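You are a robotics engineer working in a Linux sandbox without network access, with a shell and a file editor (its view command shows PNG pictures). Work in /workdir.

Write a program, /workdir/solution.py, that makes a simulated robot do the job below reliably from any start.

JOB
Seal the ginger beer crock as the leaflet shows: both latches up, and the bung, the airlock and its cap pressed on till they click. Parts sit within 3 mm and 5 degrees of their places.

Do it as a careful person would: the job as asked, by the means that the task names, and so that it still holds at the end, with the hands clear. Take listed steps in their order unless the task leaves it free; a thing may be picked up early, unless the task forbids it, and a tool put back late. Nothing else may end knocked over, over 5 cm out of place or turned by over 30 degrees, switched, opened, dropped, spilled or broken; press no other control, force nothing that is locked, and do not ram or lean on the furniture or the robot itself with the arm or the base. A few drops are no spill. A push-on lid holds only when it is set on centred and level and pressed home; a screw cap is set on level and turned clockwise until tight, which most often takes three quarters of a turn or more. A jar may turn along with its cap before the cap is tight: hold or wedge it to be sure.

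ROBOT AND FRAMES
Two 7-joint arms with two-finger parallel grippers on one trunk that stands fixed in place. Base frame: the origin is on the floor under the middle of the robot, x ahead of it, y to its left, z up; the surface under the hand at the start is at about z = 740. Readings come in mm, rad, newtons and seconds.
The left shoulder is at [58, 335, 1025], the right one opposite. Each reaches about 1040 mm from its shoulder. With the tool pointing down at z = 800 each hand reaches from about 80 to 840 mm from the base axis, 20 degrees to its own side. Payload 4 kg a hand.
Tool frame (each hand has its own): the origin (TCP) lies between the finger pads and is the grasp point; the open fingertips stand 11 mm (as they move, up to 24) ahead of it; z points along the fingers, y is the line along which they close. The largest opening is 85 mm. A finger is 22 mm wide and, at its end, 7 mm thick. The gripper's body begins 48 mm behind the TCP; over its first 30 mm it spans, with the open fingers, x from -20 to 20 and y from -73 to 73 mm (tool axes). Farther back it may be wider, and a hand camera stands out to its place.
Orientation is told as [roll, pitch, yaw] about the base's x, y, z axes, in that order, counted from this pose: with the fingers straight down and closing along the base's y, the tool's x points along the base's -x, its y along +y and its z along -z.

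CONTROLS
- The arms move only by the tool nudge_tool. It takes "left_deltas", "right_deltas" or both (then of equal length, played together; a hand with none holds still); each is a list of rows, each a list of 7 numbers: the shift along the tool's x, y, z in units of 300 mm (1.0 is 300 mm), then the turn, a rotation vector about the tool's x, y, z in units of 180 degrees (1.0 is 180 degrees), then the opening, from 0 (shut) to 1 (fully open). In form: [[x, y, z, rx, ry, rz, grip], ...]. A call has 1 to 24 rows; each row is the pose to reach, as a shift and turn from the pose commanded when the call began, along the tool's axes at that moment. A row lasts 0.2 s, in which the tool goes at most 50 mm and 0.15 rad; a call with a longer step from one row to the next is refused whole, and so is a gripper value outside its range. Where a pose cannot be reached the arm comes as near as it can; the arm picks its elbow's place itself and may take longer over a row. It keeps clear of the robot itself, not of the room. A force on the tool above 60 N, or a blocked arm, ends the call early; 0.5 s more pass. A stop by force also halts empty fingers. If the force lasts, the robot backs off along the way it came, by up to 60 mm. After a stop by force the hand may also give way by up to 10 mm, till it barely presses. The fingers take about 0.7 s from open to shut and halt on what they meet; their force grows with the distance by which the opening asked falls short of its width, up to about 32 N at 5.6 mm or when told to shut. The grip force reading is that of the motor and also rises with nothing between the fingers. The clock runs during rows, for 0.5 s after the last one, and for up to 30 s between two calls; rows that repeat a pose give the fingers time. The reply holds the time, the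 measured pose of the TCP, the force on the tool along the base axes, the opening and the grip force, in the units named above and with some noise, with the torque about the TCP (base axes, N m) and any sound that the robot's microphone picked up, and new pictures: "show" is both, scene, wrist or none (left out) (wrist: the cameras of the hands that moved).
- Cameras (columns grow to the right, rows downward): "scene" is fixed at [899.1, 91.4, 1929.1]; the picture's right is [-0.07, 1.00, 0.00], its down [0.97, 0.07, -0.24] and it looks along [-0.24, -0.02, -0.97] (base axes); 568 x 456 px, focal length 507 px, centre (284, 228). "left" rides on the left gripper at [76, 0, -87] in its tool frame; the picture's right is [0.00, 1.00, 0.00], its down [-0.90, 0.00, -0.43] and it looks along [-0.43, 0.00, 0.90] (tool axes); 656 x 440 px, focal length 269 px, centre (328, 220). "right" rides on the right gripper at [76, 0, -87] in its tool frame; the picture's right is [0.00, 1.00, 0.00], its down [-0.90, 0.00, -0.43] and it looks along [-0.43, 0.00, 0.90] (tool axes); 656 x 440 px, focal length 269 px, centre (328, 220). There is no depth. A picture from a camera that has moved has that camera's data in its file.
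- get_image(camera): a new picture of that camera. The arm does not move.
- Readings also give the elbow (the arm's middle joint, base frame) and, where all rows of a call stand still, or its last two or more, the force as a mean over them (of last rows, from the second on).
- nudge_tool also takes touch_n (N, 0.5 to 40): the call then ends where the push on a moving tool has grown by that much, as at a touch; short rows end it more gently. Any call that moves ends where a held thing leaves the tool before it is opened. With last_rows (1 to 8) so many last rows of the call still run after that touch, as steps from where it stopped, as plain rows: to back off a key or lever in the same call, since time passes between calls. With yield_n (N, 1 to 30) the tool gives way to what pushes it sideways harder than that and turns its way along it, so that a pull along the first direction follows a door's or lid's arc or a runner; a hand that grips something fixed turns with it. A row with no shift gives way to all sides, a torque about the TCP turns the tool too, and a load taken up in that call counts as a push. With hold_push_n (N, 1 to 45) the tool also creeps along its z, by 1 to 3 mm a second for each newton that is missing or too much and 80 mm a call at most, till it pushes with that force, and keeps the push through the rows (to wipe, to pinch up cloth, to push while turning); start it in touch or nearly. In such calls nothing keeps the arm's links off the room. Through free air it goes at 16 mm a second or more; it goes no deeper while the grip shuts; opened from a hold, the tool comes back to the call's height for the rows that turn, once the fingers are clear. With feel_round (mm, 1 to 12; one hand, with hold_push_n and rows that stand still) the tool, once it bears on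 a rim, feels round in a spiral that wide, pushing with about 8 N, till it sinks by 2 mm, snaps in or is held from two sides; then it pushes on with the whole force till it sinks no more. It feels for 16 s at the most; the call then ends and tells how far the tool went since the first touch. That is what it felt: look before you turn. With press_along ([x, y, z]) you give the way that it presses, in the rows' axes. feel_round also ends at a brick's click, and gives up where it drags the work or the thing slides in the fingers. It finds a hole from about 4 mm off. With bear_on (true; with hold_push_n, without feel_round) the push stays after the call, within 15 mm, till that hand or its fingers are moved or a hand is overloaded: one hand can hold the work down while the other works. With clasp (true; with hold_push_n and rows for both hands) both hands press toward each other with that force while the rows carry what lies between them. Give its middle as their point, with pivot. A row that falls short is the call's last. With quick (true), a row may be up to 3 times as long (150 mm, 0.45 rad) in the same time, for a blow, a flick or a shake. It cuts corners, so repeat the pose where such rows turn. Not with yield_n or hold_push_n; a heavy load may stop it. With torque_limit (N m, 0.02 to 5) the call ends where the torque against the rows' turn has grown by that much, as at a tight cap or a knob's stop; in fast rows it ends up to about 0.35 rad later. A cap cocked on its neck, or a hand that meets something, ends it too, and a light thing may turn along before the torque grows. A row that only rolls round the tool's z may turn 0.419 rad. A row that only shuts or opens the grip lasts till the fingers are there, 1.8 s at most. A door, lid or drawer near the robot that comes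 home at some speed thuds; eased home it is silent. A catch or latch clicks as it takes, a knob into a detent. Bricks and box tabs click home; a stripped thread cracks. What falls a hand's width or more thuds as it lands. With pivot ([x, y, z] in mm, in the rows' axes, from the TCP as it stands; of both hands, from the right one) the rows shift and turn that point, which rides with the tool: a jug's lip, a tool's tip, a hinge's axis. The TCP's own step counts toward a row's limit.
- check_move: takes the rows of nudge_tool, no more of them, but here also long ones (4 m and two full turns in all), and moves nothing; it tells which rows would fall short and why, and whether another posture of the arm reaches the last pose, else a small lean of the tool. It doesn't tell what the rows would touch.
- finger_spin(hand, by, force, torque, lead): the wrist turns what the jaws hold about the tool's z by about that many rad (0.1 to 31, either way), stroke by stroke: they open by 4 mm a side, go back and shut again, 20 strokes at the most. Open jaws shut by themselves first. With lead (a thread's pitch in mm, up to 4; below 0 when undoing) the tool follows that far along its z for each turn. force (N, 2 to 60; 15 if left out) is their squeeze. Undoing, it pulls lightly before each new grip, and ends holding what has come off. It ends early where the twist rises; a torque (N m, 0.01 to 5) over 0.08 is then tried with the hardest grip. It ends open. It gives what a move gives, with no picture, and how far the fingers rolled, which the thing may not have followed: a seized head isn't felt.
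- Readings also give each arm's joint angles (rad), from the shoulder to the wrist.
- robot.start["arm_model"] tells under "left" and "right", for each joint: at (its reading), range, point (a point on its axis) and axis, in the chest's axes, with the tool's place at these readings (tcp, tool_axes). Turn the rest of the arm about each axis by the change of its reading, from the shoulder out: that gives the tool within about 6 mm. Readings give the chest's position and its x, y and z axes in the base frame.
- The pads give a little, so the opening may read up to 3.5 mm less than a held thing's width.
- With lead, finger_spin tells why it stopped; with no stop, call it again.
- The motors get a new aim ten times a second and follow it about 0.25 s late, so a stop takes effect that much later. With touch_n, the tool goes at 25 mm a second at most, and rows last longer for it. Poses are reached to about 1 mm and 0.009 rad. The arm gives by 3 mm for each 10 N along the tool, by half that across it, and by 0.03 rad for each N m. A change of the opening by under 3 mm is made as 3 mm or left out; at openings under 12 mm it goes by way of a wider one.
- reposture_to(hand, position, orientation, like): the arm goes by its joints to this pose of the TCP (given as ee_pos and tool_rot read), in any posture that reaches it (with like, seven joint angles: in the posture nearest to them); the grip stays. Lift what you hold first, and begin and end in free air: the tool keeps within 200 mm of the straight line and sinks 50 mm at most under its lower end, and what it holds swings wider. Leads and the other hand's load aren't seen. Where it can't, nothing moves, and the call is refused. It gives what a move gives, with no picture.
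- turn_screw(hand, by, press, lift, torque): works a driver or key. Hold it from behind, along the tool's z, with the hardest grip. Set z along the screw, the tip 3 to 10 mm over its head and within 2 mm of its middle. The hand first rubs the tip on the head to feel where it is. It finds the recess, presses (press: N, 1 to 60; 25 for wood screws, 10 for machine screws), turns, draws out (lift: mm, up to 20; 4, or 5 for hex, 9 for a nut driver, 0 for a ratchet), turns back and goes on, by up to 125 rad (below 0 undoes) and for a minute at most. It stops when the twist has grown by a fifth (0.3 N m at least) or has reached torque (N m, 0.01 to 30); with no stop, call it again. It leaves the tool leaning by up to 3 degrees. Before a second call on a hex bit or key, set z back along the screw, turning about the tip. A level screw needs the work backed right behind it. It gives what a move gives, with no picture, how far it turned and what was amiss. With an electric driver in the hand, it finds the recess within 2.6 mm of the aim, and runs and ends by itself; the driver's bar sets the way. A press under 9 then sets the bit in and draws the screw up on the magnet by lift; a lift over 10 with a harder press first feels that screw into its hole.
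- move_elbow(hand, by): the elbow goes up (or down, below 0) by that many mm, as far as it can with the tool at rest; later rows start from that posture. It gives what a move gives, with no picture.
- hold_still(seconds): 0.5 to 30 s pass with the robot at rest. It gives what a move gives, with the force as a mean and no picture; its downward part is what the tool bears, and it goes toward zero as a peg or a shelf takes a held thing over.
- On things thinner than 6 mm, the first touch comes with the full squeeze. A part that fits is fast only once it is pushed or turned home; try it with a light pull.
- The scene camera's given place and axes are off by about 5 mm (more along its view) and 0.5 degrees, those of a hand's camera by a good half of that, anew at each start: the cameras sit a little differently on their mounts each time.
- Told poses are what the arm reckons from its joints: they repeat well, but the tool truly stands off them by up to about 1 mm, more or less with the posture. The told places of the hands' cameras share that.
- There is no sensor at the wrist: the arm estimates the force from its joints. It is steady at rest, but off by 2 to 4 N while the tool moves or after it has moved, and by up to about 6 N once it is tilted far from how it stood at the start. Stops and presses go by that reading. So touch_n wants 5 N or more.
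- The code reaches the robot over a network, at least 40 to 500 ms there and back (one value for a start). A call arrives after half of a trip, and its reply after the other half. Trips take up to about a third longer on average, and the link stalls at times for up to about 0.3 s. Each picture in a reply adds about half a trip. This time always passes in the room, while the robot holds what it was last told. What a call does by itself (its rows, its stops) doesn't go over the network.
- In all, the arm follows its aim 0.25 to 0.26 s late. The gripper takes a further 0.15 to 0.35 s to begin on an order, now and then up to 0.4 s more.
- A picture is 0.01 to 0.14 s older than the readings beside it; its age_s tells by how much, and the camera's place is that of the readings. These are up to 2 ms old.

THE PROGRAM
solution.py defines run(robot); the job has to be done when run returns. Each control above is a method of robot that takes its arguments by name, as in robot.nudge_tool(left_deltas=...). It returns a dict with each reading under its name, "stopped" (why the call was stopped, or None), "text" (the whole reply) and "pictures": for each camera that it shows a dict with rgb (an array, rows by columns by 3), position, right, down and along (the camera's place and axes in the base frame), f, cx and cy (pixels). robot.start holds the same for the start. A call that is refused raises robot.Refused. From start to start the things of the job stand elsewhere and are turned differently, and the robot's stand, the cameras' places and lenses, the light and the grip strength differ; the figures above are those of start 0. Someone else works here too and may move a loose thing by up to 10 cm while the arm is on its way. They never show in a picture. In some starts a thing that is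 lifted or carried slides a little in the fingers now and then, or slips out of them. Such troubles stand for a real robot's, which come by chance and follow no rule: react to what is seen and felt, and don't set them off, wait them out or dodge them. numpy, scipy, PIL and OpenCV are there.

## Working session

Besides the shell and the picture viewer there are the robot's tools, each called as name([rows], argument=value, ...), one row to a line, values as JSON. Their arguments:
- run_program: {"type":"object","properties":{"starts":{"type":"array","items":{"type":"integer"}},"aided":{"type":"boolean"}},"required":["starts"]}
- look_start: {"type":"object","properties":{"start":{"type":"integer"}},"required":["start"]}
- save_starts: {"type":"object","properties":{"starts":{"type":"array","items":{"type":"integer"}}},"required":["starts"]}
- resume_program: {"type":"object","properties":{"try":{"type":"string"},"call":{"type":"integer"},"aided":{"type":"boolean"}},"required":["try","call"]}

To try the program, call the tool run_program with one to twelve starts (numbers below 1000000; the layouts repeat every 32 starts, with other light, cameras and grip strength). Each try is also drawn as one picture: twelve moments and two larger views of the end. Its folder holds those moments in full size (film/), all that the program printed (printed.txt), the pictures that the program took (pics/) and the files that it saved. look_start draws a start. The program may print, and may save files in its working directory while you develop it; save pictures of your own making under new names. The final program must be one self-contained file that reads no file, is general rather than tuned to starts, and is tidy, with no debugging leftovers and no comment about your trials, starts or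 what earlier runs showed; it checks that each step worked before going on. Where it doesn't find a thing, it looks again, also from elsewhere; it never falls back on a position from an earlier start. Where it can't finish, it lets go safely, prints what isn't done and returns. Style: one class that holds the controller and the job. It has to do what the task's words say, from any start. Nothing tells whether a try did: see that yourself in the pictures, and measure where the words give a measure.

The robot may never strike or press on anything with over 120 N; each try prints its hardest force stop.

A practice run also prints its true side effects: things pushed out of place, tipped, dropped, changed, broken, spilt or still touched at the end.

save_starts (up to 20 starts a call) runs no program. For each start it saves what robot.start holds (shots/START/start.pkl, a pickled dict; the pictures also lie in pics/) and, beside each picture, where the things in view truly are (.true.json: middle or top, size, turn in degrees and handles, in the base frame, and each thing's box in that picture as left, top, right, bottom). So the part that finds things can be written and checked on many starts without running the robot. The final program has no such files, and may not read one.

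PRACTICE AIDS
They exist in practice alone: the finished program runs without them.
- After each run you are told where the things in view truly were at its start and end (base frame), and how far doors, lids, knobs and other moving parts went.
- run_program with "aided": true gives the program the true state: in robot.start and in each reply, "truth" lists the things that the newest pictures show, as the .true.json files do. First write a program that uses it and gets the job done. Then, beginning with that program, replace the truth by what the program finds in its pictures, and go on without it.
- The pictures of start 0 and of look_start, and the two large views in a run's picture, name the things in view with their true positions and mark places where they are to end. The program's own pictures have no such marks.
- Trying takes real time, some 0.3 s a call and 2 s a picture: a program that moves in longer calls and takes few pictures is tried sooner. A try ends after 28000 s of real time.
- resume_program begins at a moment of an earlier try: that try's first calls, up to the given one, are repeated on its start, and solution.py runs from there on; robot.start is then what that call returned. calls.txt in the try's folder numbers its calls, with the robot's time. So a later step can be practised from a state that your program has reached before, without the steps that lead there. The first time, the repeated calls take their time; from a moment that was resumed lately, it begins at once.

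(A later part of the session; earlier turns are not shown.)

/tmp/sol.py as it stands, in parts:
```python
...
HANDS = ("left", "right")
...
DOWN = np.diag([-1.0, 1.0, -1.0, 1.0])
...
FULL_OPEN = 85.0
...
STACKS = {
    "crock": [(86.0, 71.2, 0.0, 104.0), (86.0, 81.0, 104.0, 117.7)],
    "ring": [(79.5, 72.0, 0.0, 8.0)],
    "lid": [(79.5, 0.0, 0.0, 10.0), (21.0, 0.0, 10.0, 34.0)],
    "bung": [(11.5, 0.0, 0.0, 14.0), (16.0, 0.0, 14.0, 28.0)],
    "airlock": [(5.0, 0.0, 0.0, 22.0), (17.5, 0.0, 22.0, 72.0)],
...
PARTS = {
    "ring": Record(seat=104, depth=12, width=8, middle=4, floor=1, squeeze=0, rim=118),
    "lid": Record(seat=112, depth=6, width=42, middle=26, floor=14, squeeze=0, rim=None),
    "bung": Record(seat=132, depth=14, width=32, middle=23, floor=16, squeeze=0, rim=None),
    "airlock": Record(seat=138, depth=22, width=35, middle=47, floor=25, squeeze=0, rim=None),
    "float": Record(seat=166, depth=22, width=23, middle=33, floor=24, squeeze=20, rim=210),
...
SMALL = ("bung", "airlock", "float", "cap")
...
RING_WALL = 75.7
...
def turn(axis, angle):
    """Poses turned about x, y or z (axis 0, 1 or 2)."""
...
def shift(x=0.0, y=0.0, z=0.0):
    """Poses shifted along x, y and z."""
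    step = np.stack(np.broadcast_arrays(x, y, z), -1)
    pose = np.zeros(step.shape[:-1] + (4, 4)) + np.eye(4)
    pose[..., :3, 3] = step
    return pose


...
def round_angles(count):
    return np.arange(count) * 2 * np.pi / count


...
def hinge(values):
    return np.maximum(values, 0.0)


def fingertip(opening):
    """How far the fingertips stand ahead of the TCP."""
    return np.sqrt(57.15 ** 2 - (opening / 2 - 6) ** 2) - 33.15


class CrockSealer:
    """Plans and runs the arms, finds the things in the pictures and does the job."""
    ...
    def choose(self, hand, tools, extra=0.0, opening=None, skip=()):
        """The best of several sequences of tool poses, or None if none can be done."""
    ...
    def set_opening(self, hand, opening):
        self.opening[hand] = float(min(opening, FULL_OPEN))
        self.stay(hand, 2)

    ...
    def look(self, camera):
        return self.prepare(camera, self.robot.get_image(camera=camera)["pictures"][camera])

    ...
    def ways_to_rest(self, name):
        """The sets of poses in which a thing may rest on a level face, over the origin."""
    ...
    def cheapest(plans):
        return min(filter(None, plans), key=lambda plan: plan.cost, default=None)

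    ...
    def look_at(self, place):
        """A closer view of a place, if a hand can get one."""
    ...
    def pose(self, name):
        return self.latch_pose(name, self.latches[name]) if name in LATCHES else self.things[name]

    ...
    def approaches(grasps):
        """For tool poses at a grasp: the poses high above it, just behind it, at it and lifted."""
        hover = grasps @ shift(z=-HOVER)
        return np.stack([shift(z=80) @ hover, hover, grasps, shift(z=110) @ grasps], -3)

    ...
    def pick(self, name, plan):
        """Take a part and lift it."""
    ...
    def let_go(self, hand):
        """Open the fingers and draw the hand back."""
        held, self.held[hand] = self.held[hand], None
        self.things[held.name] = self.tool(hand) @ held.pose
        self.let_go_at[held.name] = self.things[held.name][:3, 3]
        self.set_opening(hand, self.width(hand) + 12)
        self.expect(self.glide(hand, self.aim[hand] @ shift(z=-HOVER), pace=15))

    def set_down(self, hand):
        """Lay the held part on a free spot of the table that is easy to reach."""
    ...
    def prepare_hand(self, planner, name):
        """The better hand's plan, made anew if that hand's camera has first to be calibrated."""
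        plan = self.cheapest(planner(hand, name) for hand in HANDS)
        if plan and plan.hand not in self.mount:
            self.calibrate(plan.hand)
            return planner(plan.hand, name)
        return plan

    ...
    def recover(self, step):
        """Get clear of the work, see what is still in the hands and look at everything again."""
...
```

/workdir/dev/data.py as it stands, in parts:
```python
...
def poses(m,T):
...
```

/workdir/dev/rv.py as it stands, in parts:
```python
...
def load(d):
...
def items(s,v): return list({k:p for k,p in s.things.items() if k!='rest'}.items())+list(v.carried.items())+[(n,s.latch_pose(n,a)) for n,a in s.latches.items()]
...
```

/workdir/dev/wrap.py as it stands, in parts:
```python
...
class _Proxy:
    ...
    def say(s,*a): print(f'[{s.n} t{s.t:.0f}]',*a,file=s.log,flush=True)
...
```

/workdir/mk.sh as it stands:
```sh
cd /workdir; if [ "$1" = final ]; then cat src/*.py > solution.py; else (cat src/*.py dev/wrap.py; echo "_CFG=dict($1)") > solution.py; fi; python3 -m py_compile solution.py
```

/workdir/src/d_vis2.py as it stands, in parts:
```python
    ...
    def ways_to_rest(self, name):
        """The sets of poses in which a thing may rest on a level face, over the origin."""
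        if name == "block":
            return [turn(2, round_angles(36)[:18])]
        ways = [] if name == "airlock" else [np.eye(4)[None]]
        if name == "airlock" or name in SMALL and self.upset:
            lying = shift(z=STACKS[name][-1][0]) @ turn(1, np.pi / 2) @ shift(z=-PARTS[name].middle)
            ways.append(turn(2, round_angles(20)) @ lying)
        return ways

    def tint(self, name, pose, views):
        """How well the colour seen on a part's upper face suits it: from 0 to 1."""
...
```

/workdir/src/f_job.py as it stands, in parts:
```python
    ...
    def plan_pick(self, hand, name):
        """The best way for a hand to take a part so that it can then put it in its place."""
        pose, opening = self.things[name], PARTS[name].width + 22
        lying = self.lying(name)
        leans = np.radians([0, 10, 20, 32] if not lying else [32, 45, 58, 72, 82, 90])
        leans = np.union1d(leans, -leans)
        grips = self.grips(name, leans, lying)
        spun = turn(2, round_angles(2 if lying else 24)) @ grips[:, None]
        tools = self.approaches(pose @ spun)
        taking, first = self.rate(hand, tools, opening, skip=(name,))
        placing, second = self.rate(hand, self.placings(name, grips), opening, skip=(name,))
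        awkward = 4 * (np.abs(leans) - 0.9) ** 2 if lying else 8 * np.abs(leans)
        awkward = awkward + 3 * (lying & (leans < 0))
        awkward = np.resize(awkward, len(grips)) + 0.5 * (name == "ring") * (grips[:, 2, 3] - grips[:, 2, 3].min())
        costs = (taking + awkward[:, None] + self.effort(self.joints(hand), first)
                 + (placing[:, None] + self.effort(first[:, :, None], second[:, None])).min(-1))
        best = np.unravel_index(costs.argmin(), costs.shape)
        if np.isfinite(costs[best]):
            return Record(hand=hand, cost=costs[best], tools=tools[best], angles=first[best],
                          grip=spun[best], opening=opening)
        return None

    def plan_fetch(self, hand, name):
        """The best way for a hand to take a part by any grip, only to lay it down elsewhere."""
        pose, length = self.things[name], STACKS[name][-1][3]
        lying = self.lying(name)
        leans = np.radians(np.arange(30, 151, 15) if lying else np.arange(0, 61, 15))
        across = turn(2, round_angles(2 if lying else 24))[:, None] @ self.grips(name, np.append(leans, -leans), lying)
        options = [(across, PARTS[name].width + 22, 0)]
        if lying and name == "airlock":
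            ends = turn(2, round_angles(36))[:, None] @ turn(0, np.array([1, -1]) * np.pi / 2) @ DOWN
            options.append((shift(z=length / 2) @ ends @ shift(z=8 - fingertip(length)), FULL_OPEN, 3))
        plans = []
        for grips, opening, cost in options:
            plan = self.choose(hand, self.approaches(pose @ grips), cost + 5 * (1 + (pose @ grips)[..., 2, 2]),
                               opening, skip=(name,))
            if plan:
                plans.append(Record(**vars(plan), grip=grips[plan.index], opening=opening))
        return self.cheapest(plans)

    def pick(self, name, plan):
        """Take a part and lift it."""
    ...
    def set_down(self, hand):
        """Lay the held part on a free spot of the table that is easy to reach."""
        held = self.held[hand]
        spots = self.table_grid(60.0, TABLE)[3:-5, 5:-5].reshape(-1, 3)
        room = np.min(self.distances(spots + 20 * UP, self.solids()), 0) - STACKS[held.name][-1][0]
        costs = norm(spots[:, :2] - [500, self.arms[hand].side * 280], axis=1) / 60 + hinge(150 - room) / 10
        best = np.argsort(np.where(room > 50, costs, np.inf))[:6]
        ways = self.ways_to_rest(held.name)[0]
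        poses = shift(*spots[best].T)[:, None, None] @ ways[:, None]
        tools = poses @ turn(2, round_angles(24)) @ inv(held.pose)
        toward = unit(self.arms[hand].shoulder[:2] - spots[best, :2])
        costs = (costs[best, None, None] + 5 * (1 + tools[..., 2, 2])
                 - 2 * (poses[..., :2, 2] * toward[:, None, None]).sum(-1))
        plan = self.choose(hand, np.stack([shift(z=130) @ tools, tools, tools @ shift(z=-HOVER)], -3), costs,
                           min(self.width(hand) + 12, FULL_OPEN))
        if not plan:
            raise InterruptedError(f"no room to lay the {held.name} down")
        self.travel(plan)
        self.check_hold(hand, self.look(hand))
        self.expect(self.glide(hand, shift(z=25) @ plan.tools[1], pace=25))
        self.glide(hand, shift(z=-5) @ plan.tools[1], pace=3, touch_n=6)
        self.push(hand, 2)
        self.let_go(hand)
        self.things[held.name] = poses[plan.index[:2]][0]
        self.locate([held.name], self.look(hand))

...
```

```bash
cd /workdir && cat src/b_kin.py dev/wrap.py; cat lg.sh; cat dev/rv.py
```

```text
    # ------------------------------------------------------------------ kinematics

    def read_arm(self, hand):
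        model = self.robot.start["arm_model"][hand]
        chest = shift(*self.robot.start["chest position"])
        chest[:3, :3] = np.transpose(self.robot.start["chest axes"])
        links, last = [], np.eye(4)
        for point, axis, angle in zip(model["point"], model["axis"], model["at"]):
            upright = Rotation.align_vectors([axis], [UP])[0].as_rotvec()
            frame = chest @ pose_of(point, upright)
            links.append(inv(last) @ frame @ turn(2, -angle))
            last = frame
        tool = pose_of(model["tcp"], Rotation.from_matrix(np.transpose(model["tool_axes"])).as_rotvec())
        arm = Record(links=links, flange=inv(last) @ chest @ tool, range=np.array(model["range"]))
        frames = self.frames(arm, np.zeros(7))
        heights = frames[[1, 3, 5, 7], 2, 3]
        arm.shoulder = np.append(frames[0, :2, 3], heights[0])
        arm.lengths = np.diff(heights)
        arm.signs = np.sign(frames[:7, 1, 2] + frames[:7, 2, 2])
        arm.stretched = frames[7, :3, :3]
        arm.side = np.sign(arm.shoulder[1])
        return arm

    @staticmethod
    def frames(arm, angles):
        """The poses of the seven joints and of the tool."""
        poses = [np.eye(4)]
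        for i, link in enumerate(arm.links):
            poses.append(poses[-1] @ link @ turn(2, angles[..., i]))
        return np.stack(poses[1:] + [poses[-1] @ arm.flange], -3)

    def postures(self, hand, tools):
        """Rough joint angles for tool poses, for a fan of elbow places and both wrist flips."""
        arm = self.arms[hand]
        upper, lower, tail = arm.lengths
        tools = tools[..., None, :, :]
        reach = tools[..., :3, 3] - tail * tools[..., :3, 2] - arm.shoulder
        span = norm(reach, axis=-1, keepdims=True)
        ahead = reach / span
        above = unit(UP - ahead * ahead[..., 2:])
        swivel = np.radians(np.arange(-60, 61, 12.0))[:, None]
        along = np.clip((upper ** 2 - lower ** 2 + span ** 2) / (2 * span), -upper, upper)
        elbow = along * ahead + np.sqrt(upper ** 2 - along ** 2) * (
            np.cos(swivel) * above + np.sin(swivel) * np.cross(ahead, above))
        angles, basis = [], np.eye(3)
        for link, way in ((elbow, np.where(elbow[..., 0] < 0, -1, 1)), (reach - elbow, 1)):
            x, y, z = np.einsum("...ji,...j->i...", basis, unit(link))
            angles += [np.arctan2(way * y, way * x), way * np.arccos(z.clip(-1, 1))]
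            basis = basis @ (turn(2, angles[-2]) @ turn(1, angles[-1]))[..., :3, :3]
        wrist = basis.swapaxes(-1, -2) @ tools[..., :3, :3] @ arm.stretched.T
        flips = [np.stack(angles + [np.arctan2(flip * wrist[..., 1, 2], flip * wrist[..., 0, 2]),
                                    flip * np.arccos(wrist[..., 2, 2].clip(-1, 1)),
                                    np.arctan2(flip * wrist[..., 2, 1], -flip * wrist[..., 2, 0])], -1)
                 for flip in (1, -1)]
        return np.concatenate(flips, -2) * arm.signs

    def polish(self, hand, angles, tool):
        """The exact joint angles for a tool pose that lie nearest to the given ones."""
        for _ in range(15):
            frames = self.frames(self.arms[hand], angles)
            axes, points = frames[:7, :3, 2], frames[:7, :3, 3]
            jacobian = np.vstack([np.cross(axes, frames[7, :3, 3] - points).T / 1000, axes.T])
            error = np.append((tool - frames[7])[:3, 3] / 1000, step_of(tool @ inv(frames[7]))[1])
            angles = angles + jacobian.T @ np.linalg.solve(jacobian @ jacobian.T + 1e-4 * np.eye(6), error)
        return angles

    # ------------------------------------------------------------------ the room

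    @staticmethod
    def hand_balls(opening):
        """Balls (x, y, z, radius) that cover the gripper and its cameras, in the tool frame."""
        half, tip = opening / 2, fingertip(opening)
        side = [(5.5, half + 3, tip - 5.5, 5.5), (-5.5, half + 3, tip - 5.5, 5.5),
                (0, half + 3, tip - 19, 11), (0, half + 9, tip - 42, 16),
                (0, half / 2 + 31, tip - 66, 21), (0, 36, -78, 26), (60, 25, -165, 28)]
        middle = [(0, 0, -76, 27), (0, 0, -105, 42), (0, 0, -145, 45), (0, 0, -195, 47),
                  (0, 0, -250, 47), (82, 0, -97, 26), (52, 0, -108, 13), (-42, 0, -110, 20)]
        return np.vstack([side, np.multiply(side, [1, -1, 1, 1]), middle])

    @staticmethod
    def part_balls(name):
        """Balls that roughly cover a part, in its own frame."""
        if name in ("ring", "lid"):
            return np.array([(70 * np.cos(a), 70 * np.sin(a), 5, 10) for a in round_angles(12)])
        return np.array([(0, 0, height, radius) for radius, _, low, high in STACKS[name]
                         for height in (low + 4, high - 4)])

    @staticmethod
    def carry(pose, balls):
        centres = apply(pose, balls[:, :3])
        return np.concatenate([centres, np.broadcast_to(balls[:, 3:], centres.shape[:-1] + (1,))], -1)

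    @staticmethod
    def link_balls(frames):
        """Balls that cover an arm from the shoulder to the wrist."""
        blend = np.array([[.5, .5, 0], [.25, .75, 0], [0, 1, 0], [0, .7, .3], [0, .35, .65], [0, 0, 1]])
        centres = blend @ frames[..., 1:6:2, :3, 3]
        radii = np.broadcast_to([54.0, 54, 68, 52, 50, 58], centres.shape[:-1])
        return np.concatenate([centres, radii[..., None]], -1)

    def body(self, hand, angles):
        """Balls that cover an arm, its hand and what that holds."""
        frames = self.frames(self.arms[hand], angles)
        balls, held = self.hand_balls(max(self.opening[hand], self.width(hand))), self.held[hand]
        if held:
            balls = np.vstack([balls, self.carry(held.pose, self.part_balls(held.name))])
        return np.concatenate([self.link_balls(frames), self.carry(frames[..., 7, :, :], balls)], -2)

    def latch_pose(self, name, angle):
        """The pose of a latch's pivot: y along the hinge and z along the lever."""
        pivot = turn(2, np.pi * LATCHES.index(name)) @ shift(LATCH.radius, 0, LATCH.height)
        return self.things["crock"] @ pivot @ turn(1, angle)

    @staticmethod
    def shape(name, pose):
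        """A thing's solids: (pose of the middle, half sizes, bore). A box has no bore."""
        if name in BOXES:
            return [(pose @ shift(z=size[2] / 2), size / 2, None) for size in BOXES[name]]
        if name == "leaflet":
            board = pose @ turn(0, -BOARD.lean) @ shift(0, 40, BOARD.length / 2)
            return [(board, np.array([BOARD.width / 2 + 8, 46, BOARD.length / 2 + 8]), None)]
        if name in LATCHES:
            return [(pose @ shift(-6, 0, 29), np.array([14.0, 14, 33]), None)]
        return [(pose @ shift(z=(low + high) / 2), np.array([radius, (high - low) / 2]), bore)
                for radius, bore, low, high in STACKS[name]]

    def solids(self, skip=()):
        poses = dict(self.things, **{name: self.latch_pose(name, angle) for name, angle in self.latches.items()})
        return [solid for name, pose in poses.items() if name not in skip for solid in self.shape(name, pose)]

    @staticmethod
    def distances(points, solids):
        """The distances of points from each solid."""
        distances = []
        for pose, half, bore in solids:
            local = np.abs(apply(inv(pose), points))
            if bore is not None:
                local = np.stack([np.hypot(local[..., 0], local[..., 1]), local[..., 2]], -1)
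            distances.append(norm(hinge(local - half), axis=-1))
        return distances

    def gaps(self, hand, balls, skip=(), other=None):
        """The least distance from a set of balls to each obstacle.

        The walls aren't seen, so the arms keep to the width that the robot and the things take up.
        """
        centres, radii = balls[..., :3], balls[..., 3]
        spans = [(pose[1, 3], 113 if name in ("rest", "lid") else 60)
                 for name, pose in self.things.items()]
        low = min([self.free_y[0]] + [y - size for y, size in spans])
        high = max([self.free_y[1]] + [y + size for y, size in spans])
        floor = TABLE if self.surveyed else TABLE + BOARD.length * np.cos(BOARD.lean)
        gaps = [centres[..., 2] - floor, centres[..., 1] - low + 20, high + 20 - centres[..., 1],
                centres[..., 0] + 90] + self.distances(centres, self.solids(skip))
        for arm in self.arms.values():
            gaps.append(norm((centres - arm.shoulder)[..., :2], axis=-1) - 65
                        + hinge(centres[..., 2] - arm.shoulder[2]))
        if other is None:
            other = self.joints(self.other(hand))
        large = self.body(self.other(hand), other)
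        large = large[large[:, 3] > 15]
        squared = (centres ** 2).sum(-1)[..., None] - 2 * centres @ large[:, :3].T + (large[:, :3] ** 2).sum(-1)
        gaps.append((np.sqrt(hinge(squared)) - large[:, 3]).min(-1) - 15)
        return np.stack([(gap - radii).min(-1) for gap in gaps], -1)

    # ------------------------------------------------------------------ planning

    def rate(self, hand, tools, opening, skip=()):
        """Rate sequences of tool poses (..., step, 4, 4) that are to be run without a change of posture.

        Gives each one's cost (infinite where it can't be done) and its joint angles at the first step.
        """
        arm, shape = self.arms[hand], tools.shape[:-3]
        tools = tools.reshape((-1,) + tools.shape[-3:])
        other = self.parked.get(self.other(hand))
        costs, starts = np.full(len(tools), np.inf), np.zeros((len(tools), 7))
        span = norm(tools[..., :3, 3] - arm.lengths[2] * tools[..., :3, 2] - arm.shoulder, axis=-1).max(1)
        spare = arm.lengths[:2].sum() - span
        live = np.flatnonzero(spare > 10)
        gaps = self.gaps(hand, self.carry(tools[live], self.hand_balls(opening)), skip, other).min(1)
        live, gaps = live[gaps.min(1) > 1], gaps[gaps.min(1) > 1]
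        crowding = (hinge(1 - gaps / 22) ** 2).sum(1) * 6 + hinge(1 - spare[live] / 45) ** 2 * 4

        angles = self.postures(hand, tools[live]).swapaxes(1, 2)
        margin = np.minimum(angles - arm.range[:, 0], arm.range[:, 1] - angles).min(2)
        bend = np.abs(angles[..., 5]).min(2)
        smooth = np.abs(np.diff(angles, axis=2, prepend=angles[:, :, :1])).max((2, 3)) < 1.2
        usable = smooth & (margin[..., ::2].min(-1) > 0.4) & (margin.min(-1) > 0.12) & (bend > 0.25)
        frames = self.frames(arm, angles[usable])
        gaps = self.gaps(hand, self.link_balls(frames), skip, other).min(1)
        strain = np.full(usable.shape, np.inf)
        strain[usable] = (np.where(gaps.min(1) > 15, 0, np.inf) + (hinge(1 - gaps / 50) ** 2).sum(1) * 3
                          + (hinge(0.7 - margin[usable][:, [0, 2, 4, 6]]) ** 2).sum(1) * 6
                          + hinge(0.3 - margin[usable][:, 5]) * 8 + hinge(0.6 - bend[usable]) * 3
                          + np.abs(angles[usable][:, 0, [0, 2]]).sum(1) * 0.3)
        costs[live] = crowding + strain.min(1)
        starts[live] = angles[np.arange(len(live)), strain.argmin(1), 0]
        return costs.reshape(shape), starts.reshape(shape + (7,))

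    @staticmethod
    def effort(start, goal):
        change = np.abs(goal - start)
        return 0.5 * change.max(-1) + 0.15 * change.sum(-1)

    def choose(self, hand, tools, extra=0.0, opening=None, skip=()):
        """The best of several sequences of tool poses, or None if none can be done."""
        costs, starts = self.rate(hand, tools, self.opening[hand] if opening is None else opening, skip)
        costs = costs + extra + self.effort(self.joints(hand), starts)
        best = np.unravel_index(costs.argmin(), costs.shape)
        if np.isfinite(costs[best]):
            return Record(hand=hand, cost=costs[best], index=best, tools=tools[best], angles=starts[best])
        return None

    def route(self, hand, goal):
        """Postures that lead to the goal by straight joint moves, clear of everything."""
        arm, start = self.arms[hand], self.joints(hand)
        ends = self.gaps(hand, self.body(hand, np.array([start, goal])))

        def clear(angles):
            distances = [np.abs(angles - end).max(-1)[:, None] for end in (start, goal)]
            need = np.minimum(np.minimum(*(gap - 3 + 40 * hinge(far - 0.1)
                                           for gap, far in zip(ends, distances))), 25)
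            return (self.gaps(hand, self.body(hand, angles)) > need).all(-1)

        def passable(a, b):
            return clear(np.linspace(a, b, int(np.abs(b - a).max() / 0.03) + 2)).all()

        if passable(start, goal):
            return [goal]
        for spread in (0.15, 0.3, 0.5, 0.8):
            nodes = start + self.random.uniform(-0.1, 1.1, (500, 1)) * (goal - start)
            nodes = nodes + self.random.normal(0, spread, nodes.shape)
            nodes = nodes.clip(arm.range[:, 0] + 0.3, arm.range[:, 1] - 0.3)
            nodes = np.vstack([start, goal, nodes[clear(nodes)][:70]])
            lengths = self.effort(nodes[:, None], nodes[None]) + 0.25
            checked = set()
            for _ in range(250):
                total, before = dijkstra(lengths, indices=1, return_predecessors=True)
                if not np.isfinite(total[0]):
                    break
                path = [0]
                while path[-1] != 1:
                    path.append(before[path[-1]])
                for a, b in set(zip(path, path[1:])) - checked:
                    if not passable(nodes[a], nodes[b]):
                        lengths[a, b] = lengths[b, a] = 0
                        break
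                    checked.add((a, b))
                else:
                    return list(nodes[path[1:]])
        raise InterruptedError(f"no clear way for the {hand} arm")



# ---------------------------------------------------------------- development wrapper
import pickle as _pickle, time as _time, traceback as _tb
_NAMES={'stoneware crock':'crock','sealing ring':'ring','crock lid':'lid','rubber bung':'bung','airlock':'airlock','airlock float':'float','airlock cap':'cap','wooden parts block':'block'}
class _Proxy:
    def __init__(s,robot):
        s._r=robot; s.start=robot.start; s.Refused=robot.Refused; s.T={}; s.n=0; s.log=open('log.txt','w'); s._note(robot.start); s.t=0; s.last=None
    def _note(s,rep):
        t=rep.get('truth')
        if t:
            for x in (t['things'] if isinstance(t,dict) else t): s.T[_NAMES.get(x['name'],x['name'])]=x
    def say(s,*a): print(f'[{s.n} t{s.t:.0f}]',*a,file=s.log,flush=True)
    def __getattr__(s,k):
        f=getattr(s._r,k)
        def g(**kw):
            rep=f(**kw); s.n+=1; s._note(rep); s.t=rep.get('t',s.t); s.last=rep
            if k!='get_image':
                h='left' if ('left_deltas' in kw or kw.get('hand')=='left') else 'right'
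                o={a:b for a,b in kw.items() if a in('touch_n','hold_push_n','feel_round')}
                hd=[l for l in rep['text'].splitlines() if 'heard' in l]
                F=np.round(rep[h+'_force']).astype(int).tolist()
                if o or hd or rep['stopped'] or np.abs(F).max()>9: s.say('  ',k[:5],h[0],o or '',np.round(rep[h+'_ee_pos'],1).tolist(),'F',F,'w',rep[h+'_gripper_width'],hd or '',(rep['stopped'] or '')[:90])
            return rep
        return g
def _f(a,d=1): return ' '.join(f'{x:.{d}f}' for x in np.ravel(a))
class _Dev(CrockSealer):
    def __init__(s,robot):
        super().__init__(robot); s.shots=[]; s.say=robot.say
    def snap(s): return _pickle.loads(_pickle.dumps({k:v for k,v in vars(s).items() if k in('opening','aim','held','mount','raised','things','seated','let_go_at','upset','latches','surveyed','parked','free_y','heard')}))
    def prepare(s,camera,picture,masked=True):
        v=super().prepare(camera,picture,masked); v.id=len(s.shots)
        if not masked: return v
        s.shots.append(dict(tag='',n=s.robot.n,cam=camera,pic=picture,rep={k:x for k,x in s.state.items() if k not in('pictures','arm_model','truth')},T=dict(s.robot.T),snap=s.snap())); return v
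    def err(s,name,pose):
        t=s.robot.T.get(name)
        if not t or name not in STACKS: return ''
        e=(pose@[0,0,STACKS[name][-1][3]/2,1])[:3]-t['centre']
        return f"err {_f(e)} tilt {np.degrees(np.arccos(np.clip(pose[2,2],-1,1))):.1f}/{t['tilt']}"
    def agree(s,*a,**k):
        r=super().agree(*a,**k); s.sc=getattr(s,'sc',[])[-3:]+[r.score]; return r
    def match(s,*a):
        r=super().match(*a); s.lm=r[0].max(); return r
    def take_in(s,name,views):
        r=super().take_in(name,views); s.say('take_in',name,f'{r:.2f}',_f(s.things[name][:3,3],0) if name in s.things else None,s.err(name,s.things[name]) if name in s.things else ''); return r
    def locate(s,names,view,*a,**k):
        r=0
        try: r=super().locate(names,view,*a,**k); return r
        finally: s.say(f'#{view.id} locate',' '.join(names),f'{r:.2f}',_f(s.pose(names[0])[:3,3]),s.err(names[0],s.pose(names[0])) or s.err('lid',s.things['lid']))
    def check_hold(s,hand,view):
        old=s.held[hand].pose
        try: return super().check_hold(hand,view)
        finally:
            h=s.held[hand]; t=s.robot.T.get(h.name); s.shots[view.id]['tag']='hold'
            tr=_f((inv(s.tool(hand))@np.append(t['centre'],1))[:3]) if t else ''
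            s.say(f'#{view.id} hold',h.name,_f(getattr(s,'lm',0),2),'d',_f((h.pose-old)[:3,3]),'w',s.width(hand),s.err(h.name,s.tool(hand)@h.pose),'true',tr)
    def calibrate(s,hand):
        try: return super().calibrate(hand)
        finally: s.say('calibrate',hand,_f(step_of(s.mount.get(hand,np.eye(4)))[0]),_f(np.degrees(step_of(s.mount.get(hand,np.eye(4)))[1]),2),'dz',_f(s.raised[hand][2]),s.err('crock',s.things['crock']))
    def confirm(s,name,hand,*a):
        try: return super().confirm(name,hand,*a)
        finally: s.say(f'#{len(s.shots)-1} confirm',name,_f(s.sc[-1:]+[getattr(s,'lt',0)],2),s.err(name,s.things[name]) if name in s.things else '')
    def latch_angle(s,name,view):
        r=super().latch_angle(name,view); s.say(f'#{view.id} latch',name,f'{np.degrees(r):.0f} {s.sc[-1]:.2f}',[(k,v['now']) for k,v in s.robot.T.items() if 'latch' in k]); return r
    def tint(s,*a):
        r=super().tint(*a); s.lt=r; return r
    def place(s,hand):
        name=s.held[hand].name; s.dropped=getattr(s,'dropped',set())
        s.todrop=name in _CFG.get('drop',()) and name not in s.dropped; s.dropped.add(name)
        try: return super().place(hand)
        finally: s.todrop=False
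    def travel(s,plan):
        if getattr(s,'todrop',False) and s.held[plan.hand]:
            s.todrop=False; h=plan.hand; s.park(s.other(h)); name=s.held[h].name
            R=[s.joints(h)]+s.route(h,s.polish(h,plan.angles,plan.tools[0]))
            f=np.random.default_rng(int(abs(s.aim[h][0,3])*10)+_CFG.get('seed',0)).uniform(*_CFG.get('f',(0,1)))*(len(R)-1)
            for c in R[1:int(f)+1]: s.swing(h,c)
            k=min(int(f),len(R)-2); s.swing(h,R[k]+(R[k+1]-R[k])*(f-k))
            w=s.opening[h]; s.say('DROP',name,f'{f/(len(R)-1):.2f}',_f((s.tool(h)@s.held[h].pose)[:3,3],0))
            s.set_opening(h,min(s.width(h)+25,85)); s.set_opening(h,w); s.look('scene'); t=s.robot.T[name]; s.say('   lands',t['centre'],t['tilt'])
            raise InterruptedError('let fall for practice')
        return super().travel(plan)
    def pick(s,name,plan):
        s.say('pick',name,plan.hand,f'cost {plan.cost:.1f} lean {np.degrees(np.arccos(-plan.grip[2,2])):.0f} open {plan.opening}'); return super().pick(name,plan)
    def recover(s,*a):
        s.say('recover',''.join(_tb.format_exc().splitlines()[-1:])); return super().recover(*a)
    def do(s,step):
        s.say('=====',step,f'cpu {_time.process_time():.0f}'); return super().do(step)
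def run(robot):
    p=_Proxy(robot)
    if _CFG.get('resume'):
        d,i=_CFG['resume']; d='/workdir/runs/'+d; p.start={**_pickle.load(open(d+'/start.pkl','rb')),**{k:v for k,v in robot.start.items() if k!='arm_model'}}
    s=_Dev(p)
    if _CFG.get('resume'):
        x=_pickle.load(open(d+'/shots.pkl','rb'))[i]; vars(s).update(x['snap']); p.T={**x['T'],**p.T}; s.aim={h:s.tool(h) for h in HANDS}
        s.let_go_at.update({n:np.array(p.T[n]['centre'])+30 for n in x['snap'].get('fallen',())})
        global STEPS
        STEPS=STEPS[STEPS.index(_CFG['step']):]
        if _CFG.get('recover'): s.recover(STEPS[0])
    try: exec(_CFG['do'],dict(globals(),s=s,p=p)) if 'do' in _CFG else s.run()
    except Exception: s.say(_tb.format_exc()); print("CRASH",_tb.format_exc().splitlines()[-1])
    finally:
        s.say('END cpu',_time.process_time())
        for x in s.shots: x['pic']=dict(x['pic'],rgb=cv2.imencode('.png',np.asarray(x['pic']['rgb']))[1])
        _pickle.dump(s.shots,open('shots.pkl','wb')); _pickle.dump({k:v for k,v in robot.start.items() if k not in('pictures','truth')},open('start.pkl','wb'))
# usage: lg.sh run_dir
grep -v -e take_in -e "recover None" /workdir/runs/$1/log.txt | sed -e "s/stopped in row [0-9]* ([a-z]* hand): //; s/the force on the tool changed.*/TOUCH/; s/{'touch_n': \([0-9]*\)}/t\1/; s/'hold_push_n': /push/; s/ tilt 0.0\/0//; s/nudge //" | cut -c1-150
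from dev.vt import *
import copy
m=load_sol()
def load(d):
    d=glob.glob('/workdir/runs/'+d)[0]
    S=pickle.load(open(d+'/shots.pkl','rb')); start=pickle.load(open(d+'/start.pkl','rb'))
    for x in S: x['pic']['rgb']=cv2.imdecode(x['pic']['rgb'],-1)
    if 'calibrated' in S[0]['snap']:
        import re,os
        f='/tmp/mt_'+os.path.basename(d)
        if not os.path.exists(f):
            MT={}; RA=make(m,start).raised
            for k in re.finditer(r'\[(\d+) t\d+\] calibrate (\w+)',open(d+'/log.txt').read()):
                I=[i for i,x in enumerate(S) if x['n']<=int(k[1])][-6:]
                s,_=at(start,S,I[0]); s.mount={}; s.fit_mount(k[2],[mkview(s,S[i]) for i in I]); MT.update(s.mount); RA[k[2]]=s.raised[k[2]]
            pickle.dump((MT,RA),open(f,'wb'))
        MT,RA=pickle.load(open(f,'rb'))
        for x in S: x['snap'].update(mount=MT,raised=RA)
    return start,S
def at(start,S,i):
    s=make(m,start); vars(s).update(copy.deepcopy(S[i]['snap'])); s.mount={k:v for k,v in s.mount.items() if v.ndim==2}; return s,mkview(s,S[i])
def items(s,v): return list({k:p for k,p in s.things.items() if k!='rest'}.items())+list(v.carried.items())+[(n,s.latch_pose(n,a)) for n,a in s.latches.items()]
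def label(im,t): cv2.putText(im,str(t),(5,18),0,.6,(255,255,0),2); return im
def mid(n,p): return (p@[0,0,m.STACKS[n][-1][3]/2,1])[:3]
if __name__=='__main__':
    I=[]; k=1; raw=False
    for a in sys.argv[1:]:
        if '_' in a: start,S=load(a); continue
        if a=='raw': raw=not raw; continue
        s,v=at(start,S,int(a)); I.append(label(draw(s,v,[] if raw else items(s,v),mask=False),a))
    mont(I,'m.png',3 if len(I)>4 else 2,.9 if len(I)>4 else 1.2)
```

```bash
cd /workdir && ls runs | tr '\n' ' '; echo; grep -H "slipped out" runs/0{0,1}*/printed.txt runs/020*/printed.txt 2>/dev/null | sed 's/runs\///; s/printed.txt//' | head -50; cat dev/ed.py dev/vt.py dev/zm.py
```

```text
003_start6 004_start6 005_start20 006_start19 007_start19 008_start19 009_start19 010_start19 011_start19 012_start32 012_start33 012_start34 012_start35 012_start36 012_start37 012_start38 012_start39 012_start40 012_start41 012_start42 012_start43 013_start44 013_start45 013_start46 013_start47 013_start48 013_start49 013_start50 013_start51 013_start52 013_start53 013_start54 013_start55 014_start56 014_start57 014_start58 014_start59 014_start60 014_start61 014_start62 014_start63 015_start10 015_start19 015_start2 015_start6 016_start19 017_start10 017_start19 017_start2 017_start6 018_start10 018_start13 018_start14 018_start19 018_start2 018_start6 018_start7 018_start9 019_start0 019_start1 019_start16 019_start3 019_start4 019_start5 019_start6 019_start8 020_start11 020_start12 020_start15 020_start17 020_start18 020_start21 020_start22 020_start23 020_start24 020_start25 020_start26 020_start27 021_start24 022_start28 022_start29 022_start30 022_start31 022_start53 022_start54 
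019_start3/:airlock: the airlock has slipped out
020_start12/:lid: the lid has slipped out
import glob
def rep(a,b,n=1):
    hits=[f for f in sorted(glob.glob('/workdir/src/*.py')) if a in open(f).read()]
    assert len(hits)==1,(len(hits),a[:70])
    s=open(hits[0]).read(); assert n==0 or s.count(a)==n,(s.count(a),a[:70])
    open(hits[0],'w').write(s.replace(a,b))
def fn(name,new):
    "replace method `name` (with its decorator) by new text"
    import re
    for f in sorted(glob.glob('/workdir/src/*.py')):
        s=open(f).read(); k=re.search(r'(?m)^(    @staticmethod\n)?    def '+name+r'\(',s)
        if k:
            e=re.search(r'\n(?=    def |    @static|    # ---|\ndef run)',s[k.end():]); j=k.end()+e.start()+1 if e else len(s)
            open(f,'w').write(s[:k.start()]+(new.strip('\n')+'\n\n' if new.strip() else '')+s[j:]); return
    raise KeyError(name)
from dev.data import *
import cv2
np.set_printoptions(precision=2,suppress=True,linewidth=160)
class Rb: pass
def make(m,start):
    r=Rb(); r.start=start; return m.CrockSealer(r)
def mkview(s,shot):
    s.state=shot['rep']; v=s.prepare(shot['cam'],shot['pic']); v.rgb=shot['pic']['rgb']; v.tag=shot['tag']; return v
def draw(s,v,items,k=1,mask=True,col=(0,255,0)):
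    im=cv2.resize(np.ascontiguousarray(v.rgb),None,fx=k,fy=k,interpolation=cv2.INTER_CUBIC)
    if mask:
        f=cv2.resize(v.free,None,fx=k,fy=k,interpolation=cv2.INTER_NEAREST); e=(cv2.dilate(f,np.ones((3,3)))!=f); im[e]=(255,0,255)
    for n,p in items:
        o=s.outline(n,p,v)
        for u in (s.project(v,o.points)+.5)*k-.5: cv2.circle(im,(int(round(u[0]*16)),int(round(u[1]*16))),16 if k>1 else 8,col,-1,cv2.LINE_AA,4)
    return im
# zoomed crops round the fingertips: python3 -m dev.zm RUN idx... [raw]
from dev.rv import *
if __name__=='__main__':
    I=[]; raw=False; box=(248,170,408,330)
    for a in sys.argv[1:]:
        if '_' in a: start,S=load(a); continue
        if a=='raw': raw=not raw; continue
        if ',' in a: box=tuple(map(int,a.split(','))); continue
        s,v=at(start,S,int(a)); x0,y0,x1,y1=box; k=430/(x1-x0)
        im=cv2.resize(np.asarray(S[int(a)]['pic']['rgb'])[y0:y1,x0:x1],None,fx=k,fy=k,interpolation=cv2.INTER_CUBIC).copy()
        if not raw:
            for n,p in items(s,v):
                if n in ('leaflet','block'): continue
                for q in s.project(v,s.outline(n,p,v).points): cv2.circle(im,(int((q[0]-x0+.5)*k),int((q[1]-y0+.5)*k)),1,(0,255,0),-1)
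        I.append(label(im,a))
    mont(I,'m.png',4,1)
```

```bash
cd /workdir && for d in runs/018* runs/019* runs/020*; do echo "$d: $(grep -E '^(ring|lid|bung|airlock|float|cap|first latch|second latch):|^Not done|^The crock' $d/printed.txt | tr '\n' '|' | cut -c1-220)"; done; for d in runs/01[234]*; do grep -il "thud" $d/calls.txt $d/printed.txt $d/log.txt 2>/dev/null; done | head -20
```

```text
runs/018_start10: float: the float doesn't sit right|float: the float isn't to be seen|float: the float isn't to be seen|float: the float isn't to be seen|
runs/018_start13: ring: stopped (right hand): the held thing left the tool; the commanded pose is now the measured one|float: the float doesn't sit right|float: the float isn't to be seen|float: the float isn't to be seen|float: the float
runs/018_start14: float: the float doesn't sit right|float: the float isn't to be seen|float: the float isn't to be seen|float: the float isn't to be seen|
runs/018_start19: float: the float doesn't sit right|float: the float isn't to be seen|float: the float isn't to be seen|float: the float isn't to be seen|
runs/018_start2: airlock: the airlock doesn't sit right|airlock: the airlock isn't to be seen|airlock: the airlock isn't to be seen|airlock: the airlock isn't to be seen|
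runs/018_start6: airlock: the airlock isn't where it was|airlock: the airlock isn't where it was|airlock: the airlock isn't where it was|airlock: the airlock isn't where it was|
runs/018_start7: float: the float doesn't sit right|float: the float isn't to be seen|float: the float isn't to be seen|float: the float isn't to be seen|
runs/018_start9: float: the float doesn't sit right|float: the float isn't to be seen|float: the float isn't to be seen|float: the float isn't to be seen|
runs/019_start0: airlock: the fingers missed the airlock|The crock is sealed.|
runs/019_start1: airlock: the fingers missed the airlock|The crock is sealed.|
runs/019_start16: first latch: the first latch hasn't clicked|The crock is sealed.|
runs/019_start3: ring: the crock isn't where it was|airlock: stopped in row 4 (right hand): the held thing left the tool; the commanded pose is now the measured one|airlock: the airlock has slipped out|The crock is sealed.|
runs/019_start4: lid: the lid isn't where it was|airlock: the airlock is out of reach|The crock is sealed.|
runs/019_start5: The crock is sealed.|
runs/019_start6: float: the float doesn't sit right|The crock is sealed.|
runs/019_start8: airlock: the airlock is out of reach|The crock is sealed.|
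runs/020_start11: The crock is sealed.|
runs/020_start12: lid: stopped in row 4 (left hand): the held thing left the tool; the commanded pose is now the measured one|lid: the lid has slipped out|The crock is sealed.|
runs/020_start15: cap: the cap doesn't go in|cap: the cap doesn't go in|cap: the cap doesn't go in|cap: the cap doesn't go in|cap: the cap doesn't go in|cap: the cap doesn't go in|cap: the fingers missed the cap|Not done: cap.|
runs/020_start17: The crock is sealed.|
runs/020_start18: The crock is sealed.|
runs/020_start21: The crock is sealed.|
runs/020_start22: The crock is sealed.|
runs/020_start23: lid: stopped in row 4 (left hand): the held thing left the tool; the commanded pose is now the measured one|The crock is sealed.|
runs/020_start24: The crock is sealed.|
runs/020_start25: airlock: the airlock isn't where it was|The crock is sealed.|
runs/020_start26: ring: stopped (right hand): the held thing left the tool; the commanded pose is now the measured one|lid: the lid doesn't sit right|lid: the lid doesn't sit right|lid: the lid doesn't sit right|lid: the lid doesn't sit r
runs/020_start27: The crock is sealed.|
```

```bash
cd /workdir && sh lg.sh 022_start30 | sed -n '/===== bung/,$p' | head -70
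```

```text
[189 t414] ===== bung cpu 89
[189 t414] pick bung right cost 4.7 lean 10 open 54
[193 t423] #64 locate bung 0.82 718.2 -162.3 769.0 err 0.2 1.7 0.0
[195 t425] #65 locate bung 0.84 718.0 -163.5 769.0 err -0.0 0.5 0.0
[197 t429]    r t12 [715.1, -164.4, 809.3] F [0, 0, 0] w 53.6  
[199 t432] #66 hold bung 0.68 d 0.1 0.0 0.3 w 25.2 err 0.5 0.2 -0.3 tilt 2.0/0 true -2.2 0.0 27.8
[202 t436] #67 hold bung 0.66 d 0.0 0.0 -0.0 w 25.2 err 0.1 0.8 -1.0 tilt 2.2/0 true -1.9 0.7 27.2
[204 t439] DROP bung 0.61 669 -84 919
[205 t441]    r  [663.6, -84.2, 960.1] F [0, -1, -1] w 50.4 ['heard: thud'] 
[207 t443]    lands [738.0, -111.0, 754.0] 180
[218 t464] pick bung right cost 8.5 lean 10 open 54
[221 t481] #73 locate bung 0.41 736.8 -109.1 740.0 err -1.2 1.9 0.0 tilt 0.0/180
[223 t483] #74 locate bung 0.00 736.8 -109.1 740.0 err -1.2 1.9 0.0 tilt 0.0/180
[235 t515] pick bung right cost 10.7 lean 10 open 54
[238 t526] #79 locate bung 0.62 737.6 -108.5 740.0 err -0.4 2.5 0.0 tilt 0.0/180
[240 t528] #80 locate bung 0.58 738.3 -109.6 740.0 err 0.3 1.4 0.0 tilt 0.0/180
[242 t532]    r t12 [738.6, -112.3, 779.9] F [-1, 0, -1] w 54.4  
[244 t534] #81 hold bung 0.44 d 0.0 -0.0 0.0 w 20.0 err 0.2 1.4 0.0 tilt 0.0/179 true -3.5 -0.2 27.0
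[247 t538] #82 hold bung 0.42 d -0.0 -0.0 0.0 w 20.0 err -0.9 1.1 -0.8 tilt 0.1/179 true -3.0 0.9 26.3
[250 t542] #83 hold bung 0.48 d -2.0 0.0 11.5 w 20.0 err -0.7 2.2 -11.4 tilt 0.2/179 true -4.2 0.7 27.2
[250 t542] #83 locate lid 0.80 622.0 19.9 852.0 err -0.0 1.9 0.0
[253 t545] #84 hold bung 0.54 d -0.0 0.0 0.0 w 20.0 err -0.1 1.5 -12.3 tilt 0.2/179 true -3.4 0.1 26.4
[253 t545] #84 locate lid 0.79 622.1 19.9 852.0 err 0.1 1.9 0.0
[255 t549]    r t7 [622.0, 17.2, 926.7] F [0, 0, 1] w 20.0  TOUCH
[256 t552]    r {push15} [622.4, 17.4, 926.5] F [-5, -3, 14] w 20.4  
[257 t554]    r {push22} [622.5, 17.6, 926.3] F [-5, -2, 22] w 20.4  
[258 t557]    r {push29} [622.9, 17.9, 925.1] F [-6, -4, 28] w 20.4  
[259 t559]    r {push36} [623.0, 18.5, 924.8] F [-9, -5, 35] w 20.4  
[260 t562]    r {push2} [622.5, 18.3, 925.0] F [1, 3, 3] w 20.4  
[261 t562] #85 hold bung 0.52 d 2.6 0.0 0.4 w 20.4 err -0.5 3.9 -13.6 tilt 4.3/179 true -3.9 0.5 24.9
[262 t562] #86 locate lid 0.72 622.4 19.9 852.0 err 0.4 1.9 0.0
[268 t577] #87 locate lid 0.87 621.4 17.4 852.0 err -0.6 -0.6 0.0
[270 t581]    l t7 [621.5, 17.7, 938.0] F [0, 0, 4] w 0.0  TOUCH
[271 t584]    l {push22} [621.6, 17.6, 937.9] F [-4, 3, 23] w 0.0  
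[272 t586]    l {push29} [621.8, 17.4, 937.8] F [-5, 4, 28] w 0.0  
[273 t588]    l {push36} [621.9, 17.0, 937.8] F [-6, 5, 36] w 0.0  
[274 t591]    l {push2} [621.4, 17.1, 938.8] F [1, -1, 2] w 0.0  
[285 t620] #91 locate lid 0.88 621.4 17.1 852.0 err -0.6 -0.9 0.0
[287 t624]    l t7 [621.7, 17.0, 938.0] F [-2, 0, 2] w 0.0  TOUCH
[288 t626]    l {push22} [621.6, 16.8, 937.8] F [-6, 2, 22] w 0.0  
[289 t628]    l {push29} [621.9, 16.7, 937.7] F [-7, 2, 29] w 0.0  
[290 t631]    l {push36} [622.0, 16.2, 937.9] F [-8, 4, 35] w 0.0  
[291 t634]    l {push2} [621.8, 17.3, 938.1] F [-2, 0, 2] w 0.0  
[302 t663] #95 locate lid 0.86 622.0 16.8 852.0 err -0.0 -1.2 0.0
[304 t667]    l t7 [621.8, 17.0, 938.1] F [0, 0, 3] w 0.0  TOUCH
[305 t669]    l {push22} [621.8, 16.8, 937.9] F [-5, 4, 22] w 0.0  
[306 t672]    l {push29} [622.2, 16.5, 937.9] F [-7, 5, 28] w 0.0  
[307 t674]    l {push36} [622.3, 16.2, 937.7] F [-9, 6, 36] w 0.0  
[308 t677]    l {push2} [622.2, 16.1, 938.2] F [1, 0, 2] w 0.0  
[319 t712] #99 locate lid 0.87 622.0 16.6 852.0 err 0.0 -1.4 0.0
[321 t716]    l t7 [622.1, 16.3, 938.1] F [-2, 0, 3] w 0.0  TOUCH
[322 t718]    l {push22} [622.1, 16.2, 937.9] F [-7, 3, 23] w 0.0  
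[323 t721]    l {push29} [622.3, 15.9, 937.8] F [-8, 4, 29] w 0.0  
[324 t723]    l {push36} [622.3, 16.0, 937.6] F [-9, 4, 36] w 0.0  
[325 t726]    l {push2} [622.3, 16.6, 939.9] F [-1, 0, 2] w 0.0  
[336 t756] #103 locate lid 0.88 622.2 16.5 852.0 err -0.8 -0.5 0.0
[338 t760]    l t7 [622.2, 16.7, 938.2] F [-2, -1, 1] w 0.0  TOUCH
[339 t762]    l {push22} [622.0, 16.6, 938.0] F [-8, 3, 22] w 0.0  
[340 t764]    l {push29} [622.3, 16.3, 938.0] F [-10, 4, 28] w 0.0  
[341 t767]    l {push36} [622.8, 16.1, 937.6] F [-11, 5, 36] w 0.0  
[342 t770]    l {push2} [623.2, 15.9, 937.9] F [-1, -1, 3] w 0.0  
[344 t776] END cpu 153.899493142
```

```bash
cd /workdir && rm -rf src_bak3 && cp -r src src_bak3 && cat > /tmp/e1.py <<'EOF'
from dev.ed import *
fn('grips','''
    @staticmethod
    def grips(name, leans, lying, middle=None, floor=None):
        """Tool poses in a part's frame that hold it across its axis and lean from it by these angles.

        They aim at the height middle, but keep the fingertips above floor, and off what the part rests on.
        """
        part, sine, cosine = PARTS[name], np.abs(np.sin(leans)), np.abs(np.cos(leans))
        middle, floor = middle or part.middle, floor or part.floor
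        if name == "ring":
            walls = shift(0, np.array([1, -1, 1, -1]) * RING_WALL, floor + np.array([0, 0, 2, 2]))
            return (walls[:, None] @ turn(1, leans) @ DOWN @ shift(z=-fingertip(part.width))).reshape(-1, 4, 4)
        from_top = np.abs(leans) <= np.pi / 2
        end, sign = np.where(from_top, floor, STACKS[name][-1][3] - 2.5), np.where(from_top, 1, -1)
        room = np.maximum(sign * (middle - end), 11 * sine + 7 * cosine)
        depth = np.minimum(12, (room - 11 * sine + 0.12) / np.maximum(cosine, 0.01))
        if lying:
            depth = np.minimum(depth, (part.width / 2 - 3.5 - 11 * cosine) / np.maximum(sine, 0.01))
        return shift(z=end + sign * room) @ turn(1, leans) @ DOWN @ shift(z=depth - fingertip(part.width))
''')
rep('''        lying = self.lying(name)
        leans = np.radians([0, 10, 20, 32] if not lying''','''        lying = self.lying(name)
        if lying and name != "airlock":
            return None
        leans = np.radians([0, 10, 20, 32] if not lying''')
fn('plan_fetch','''
    def plan_fetch(self, hand, name):
        """The best way for a hand to take a part by any grip, only to lay it down anew or to right it."""
        pose, (_, _, low, high) = self.things[name], STACKS[name][-1]
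        lying = self.lying(name)
        leans = np.radians(np.arange(45, 136, 15) if lying else np.arange(0, 61, 15) if pose[2, 2] > 0 else [120, 135])
        grips = self.grips(name, np.append(leans, -leans), lying, *((low + high) / 2, low + 2.5) * (name in SMALL))
        options = [(turn(2, round_angles(2 if lying else 24))[:, None] @ grips, PARTS[name].width + 22, 0)]
        if lying and name == "airlock":
            ends = turn(2, round_angles(36))[:, None] @ turn(0, np.array([1, -1]) * np.pi / 2) @ DOWN
            options.append((shift(z=high / 2) @ ends @ shift(z=8 - fingertip(high)), FULL_OPEN, 3))
        plans = []
        for grips, opening, cost in options:
            cost = cost + 5 * (1 + (pose @ grips)[..., 2, 2]) + 15 * (name != "airlock") * hinge(grips[..., 2, 2] + 0.6)
            plan = self.choose(hand, self.approaches(pose @ grips), cost, opening, skip=(name,))
            if plan:
                plans.append(Record(**vars(plan), grip=grips[plan.index], opening=opening))
        return self.cheapest(plans)
''')
rep('''        ways = self.ways_to_rest(held.name)[0]
''','''        ways = np.vstack(self.ways_to_rest(held.name))
''')
rep('''                 - 2 * (poses[..., :2, 2] * toward[:, None, None]).sum(-1))''','''                 - 2 * (poses[..., :2, 2] * toward[:, None, None]).sum(-1) - 20 * poses[..., 2, 2])''')
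rep('''            ways.append(turn(2, round_angles(20)) @ lying)
''','''            ways.append(turn(2, round_angles(20)) @ lying)
        if name != "airlock" and name in SMALL and self.upset:
            ways.append(shift(z=[STACKS[name][-1][3]]) @ turn(1, np.pi))
''')
EOF
python3 /tmp/e1.py 2>&1 || PYTHONPATH=. python3 /tmp/e1.py; cat dev/x.py 2>/dev/null | head -30; sh lg.sh 020_start11 | grep -n -E "=====|#.* (confirm|locate bung)" | head -30; python3 - <<'EOF'
import pickle
S=pickle.load(open('/workdir/runs/020_start11/shots.pkl','rb'))
print([(i,x['n']) for i,x in enumerate(S)][36:60]); print(S[45]['snap'].keys()); print({k:v['centre'] for k,v in S[45]['T'].items() if 'centre' in v})
EOF
```

```text
1:[0 t0] ===== ring cpu 0
21:[46 t92] #19 confirm ring 0.83 err 1.3 -1.5 0.0
22:[46 t92] ===== lid cpu 19
40:[84 t154] #32 confirm lid 0.89 err -0.3 0.6 0.0
41:[84 t154] ===== first latch cpu 26
46:[96 t180] ===== second latch cpu 26
51:[108 t207] ===== bung cpu 27
53:[112 t217] #37 locate bung 0.80 776.8 -324.8 769.0 err 0.8 0.2 0.0
54:[114 t219] #38 locate bung 0.80 776.2 -325.1 769.0 err 0.2 -0.1 0.0
66:[136 t252] #43 confirm bung 0.82 err 0.6 0.1 -0.0 tilt 0.0/1
67:[136 t252] ===== airlock cpu 28
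82:[164 t298] #50 confirm airlock 0.63 err 0.8 -0.6 -0.0 tilt 0.0/1
83:[164 t298] ===== float cpu 30
96:[190 t338] #58 confirm float 0.33 err 2.6 1.5 -0.5 tilt 0.0/1
97:[190 t338] ===== cap cpu 32
111:[216 t376] #65 confirm cap 0.85 err 1.5 1.1 -0.5
[(36, 102), (37, 112), (38, 114), (39, 118), (40, 121), (41, 124), (42, 127), (43, 136), (44, 140), (45, 142), (46, 146), (47, 149), (48, 152), (49, 155), (50, 164), (51, 169), (52, 171), (53, 175), (54, 178), (55, 180), (56, 183), (57, 186), (58, 190), (59, 193)]
dict_keys(['mount', 'raised', 'opening', 'aim', 'held', 'things', 'seated', 'fallen', 'latches', 'surveyed', 'heard', 'parked', 'free_y'])
{'crock': [674.0, -67.0, 799.0], 'ring': [673.0, -66.0, 848.0], 'lid': [674.0, -68.0, 869.0], 'float': [824.0, -312.0, 787.0], 'bung': [674.0, -68.0, 886.0], 'airlock': [648.0, -242.0, 757.0], 'cap': [868.0, -301.0, 776.0], 'left crock latch': [659.0, 21.0, 859.0], 'right crock latch': [689.0, -154.0, 859.0], 'block': [848.0, -306.0, 754.0], 'leaflet': [939.0, -22.0, 873.0], 'wooden cross rest': [750.0, -507.0, 746.0]}
```

```bash
cd /workdir && cat > dev/x.py <<'EOF'
s.upset=True
def force(s,name,lean,way):
    pose,(_,_,low,high)=s.things[name],STACKS[name][-1]; lying=s.lying(name)
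    g=turn(2,round_angles(2 if lying else 24))[:,None]@s.grips(name,np.radians([lean,-lean]),lying,(low+high)/2,low+2.5)
    def planner(hand,name):
        pl=s.choose(hand,s.approaches(s.things[name]@g),0,PARTS[name].width+22,skip=(name,))
        return pl and Record(**vars(pl),grip=g[pl.index],opening=PARTS[name].width+22)
    pl=s.prepare_hand(planner,name); s.pick(name,pl)
    w=CrockSealer.ways_to_rest(s,name); s.ways_to_rest=lambda n:[w[way]]
    try: s.set_down(pl.hand)
    except InterruptedError as e: s.say('EXC',e)
    del s.ways_to_rest
    s.set_opening(pl.hand,85); s.look(pl.hand); s.look_at(s.things[name][:3,3]); t=p.T[name]; s.say('   now',name,t['centre'],t['tilt'],len(s.shots)-1)
for name in ('cap','float','bung'):
    try:
        force(s,name,45,1); force(s,name,135,2)
    except InterruptedError as e:
        s.say('EXC2',e)
        for h in HANDS:
            if s.held[h]: s.let_go(h)
s.recover('bung')
EOF
sh mk.sh "resume=('020_start11',37),step='bung',do=open('/workdir/dev/x.py').read()" && echo ok
```

```text
ok
```

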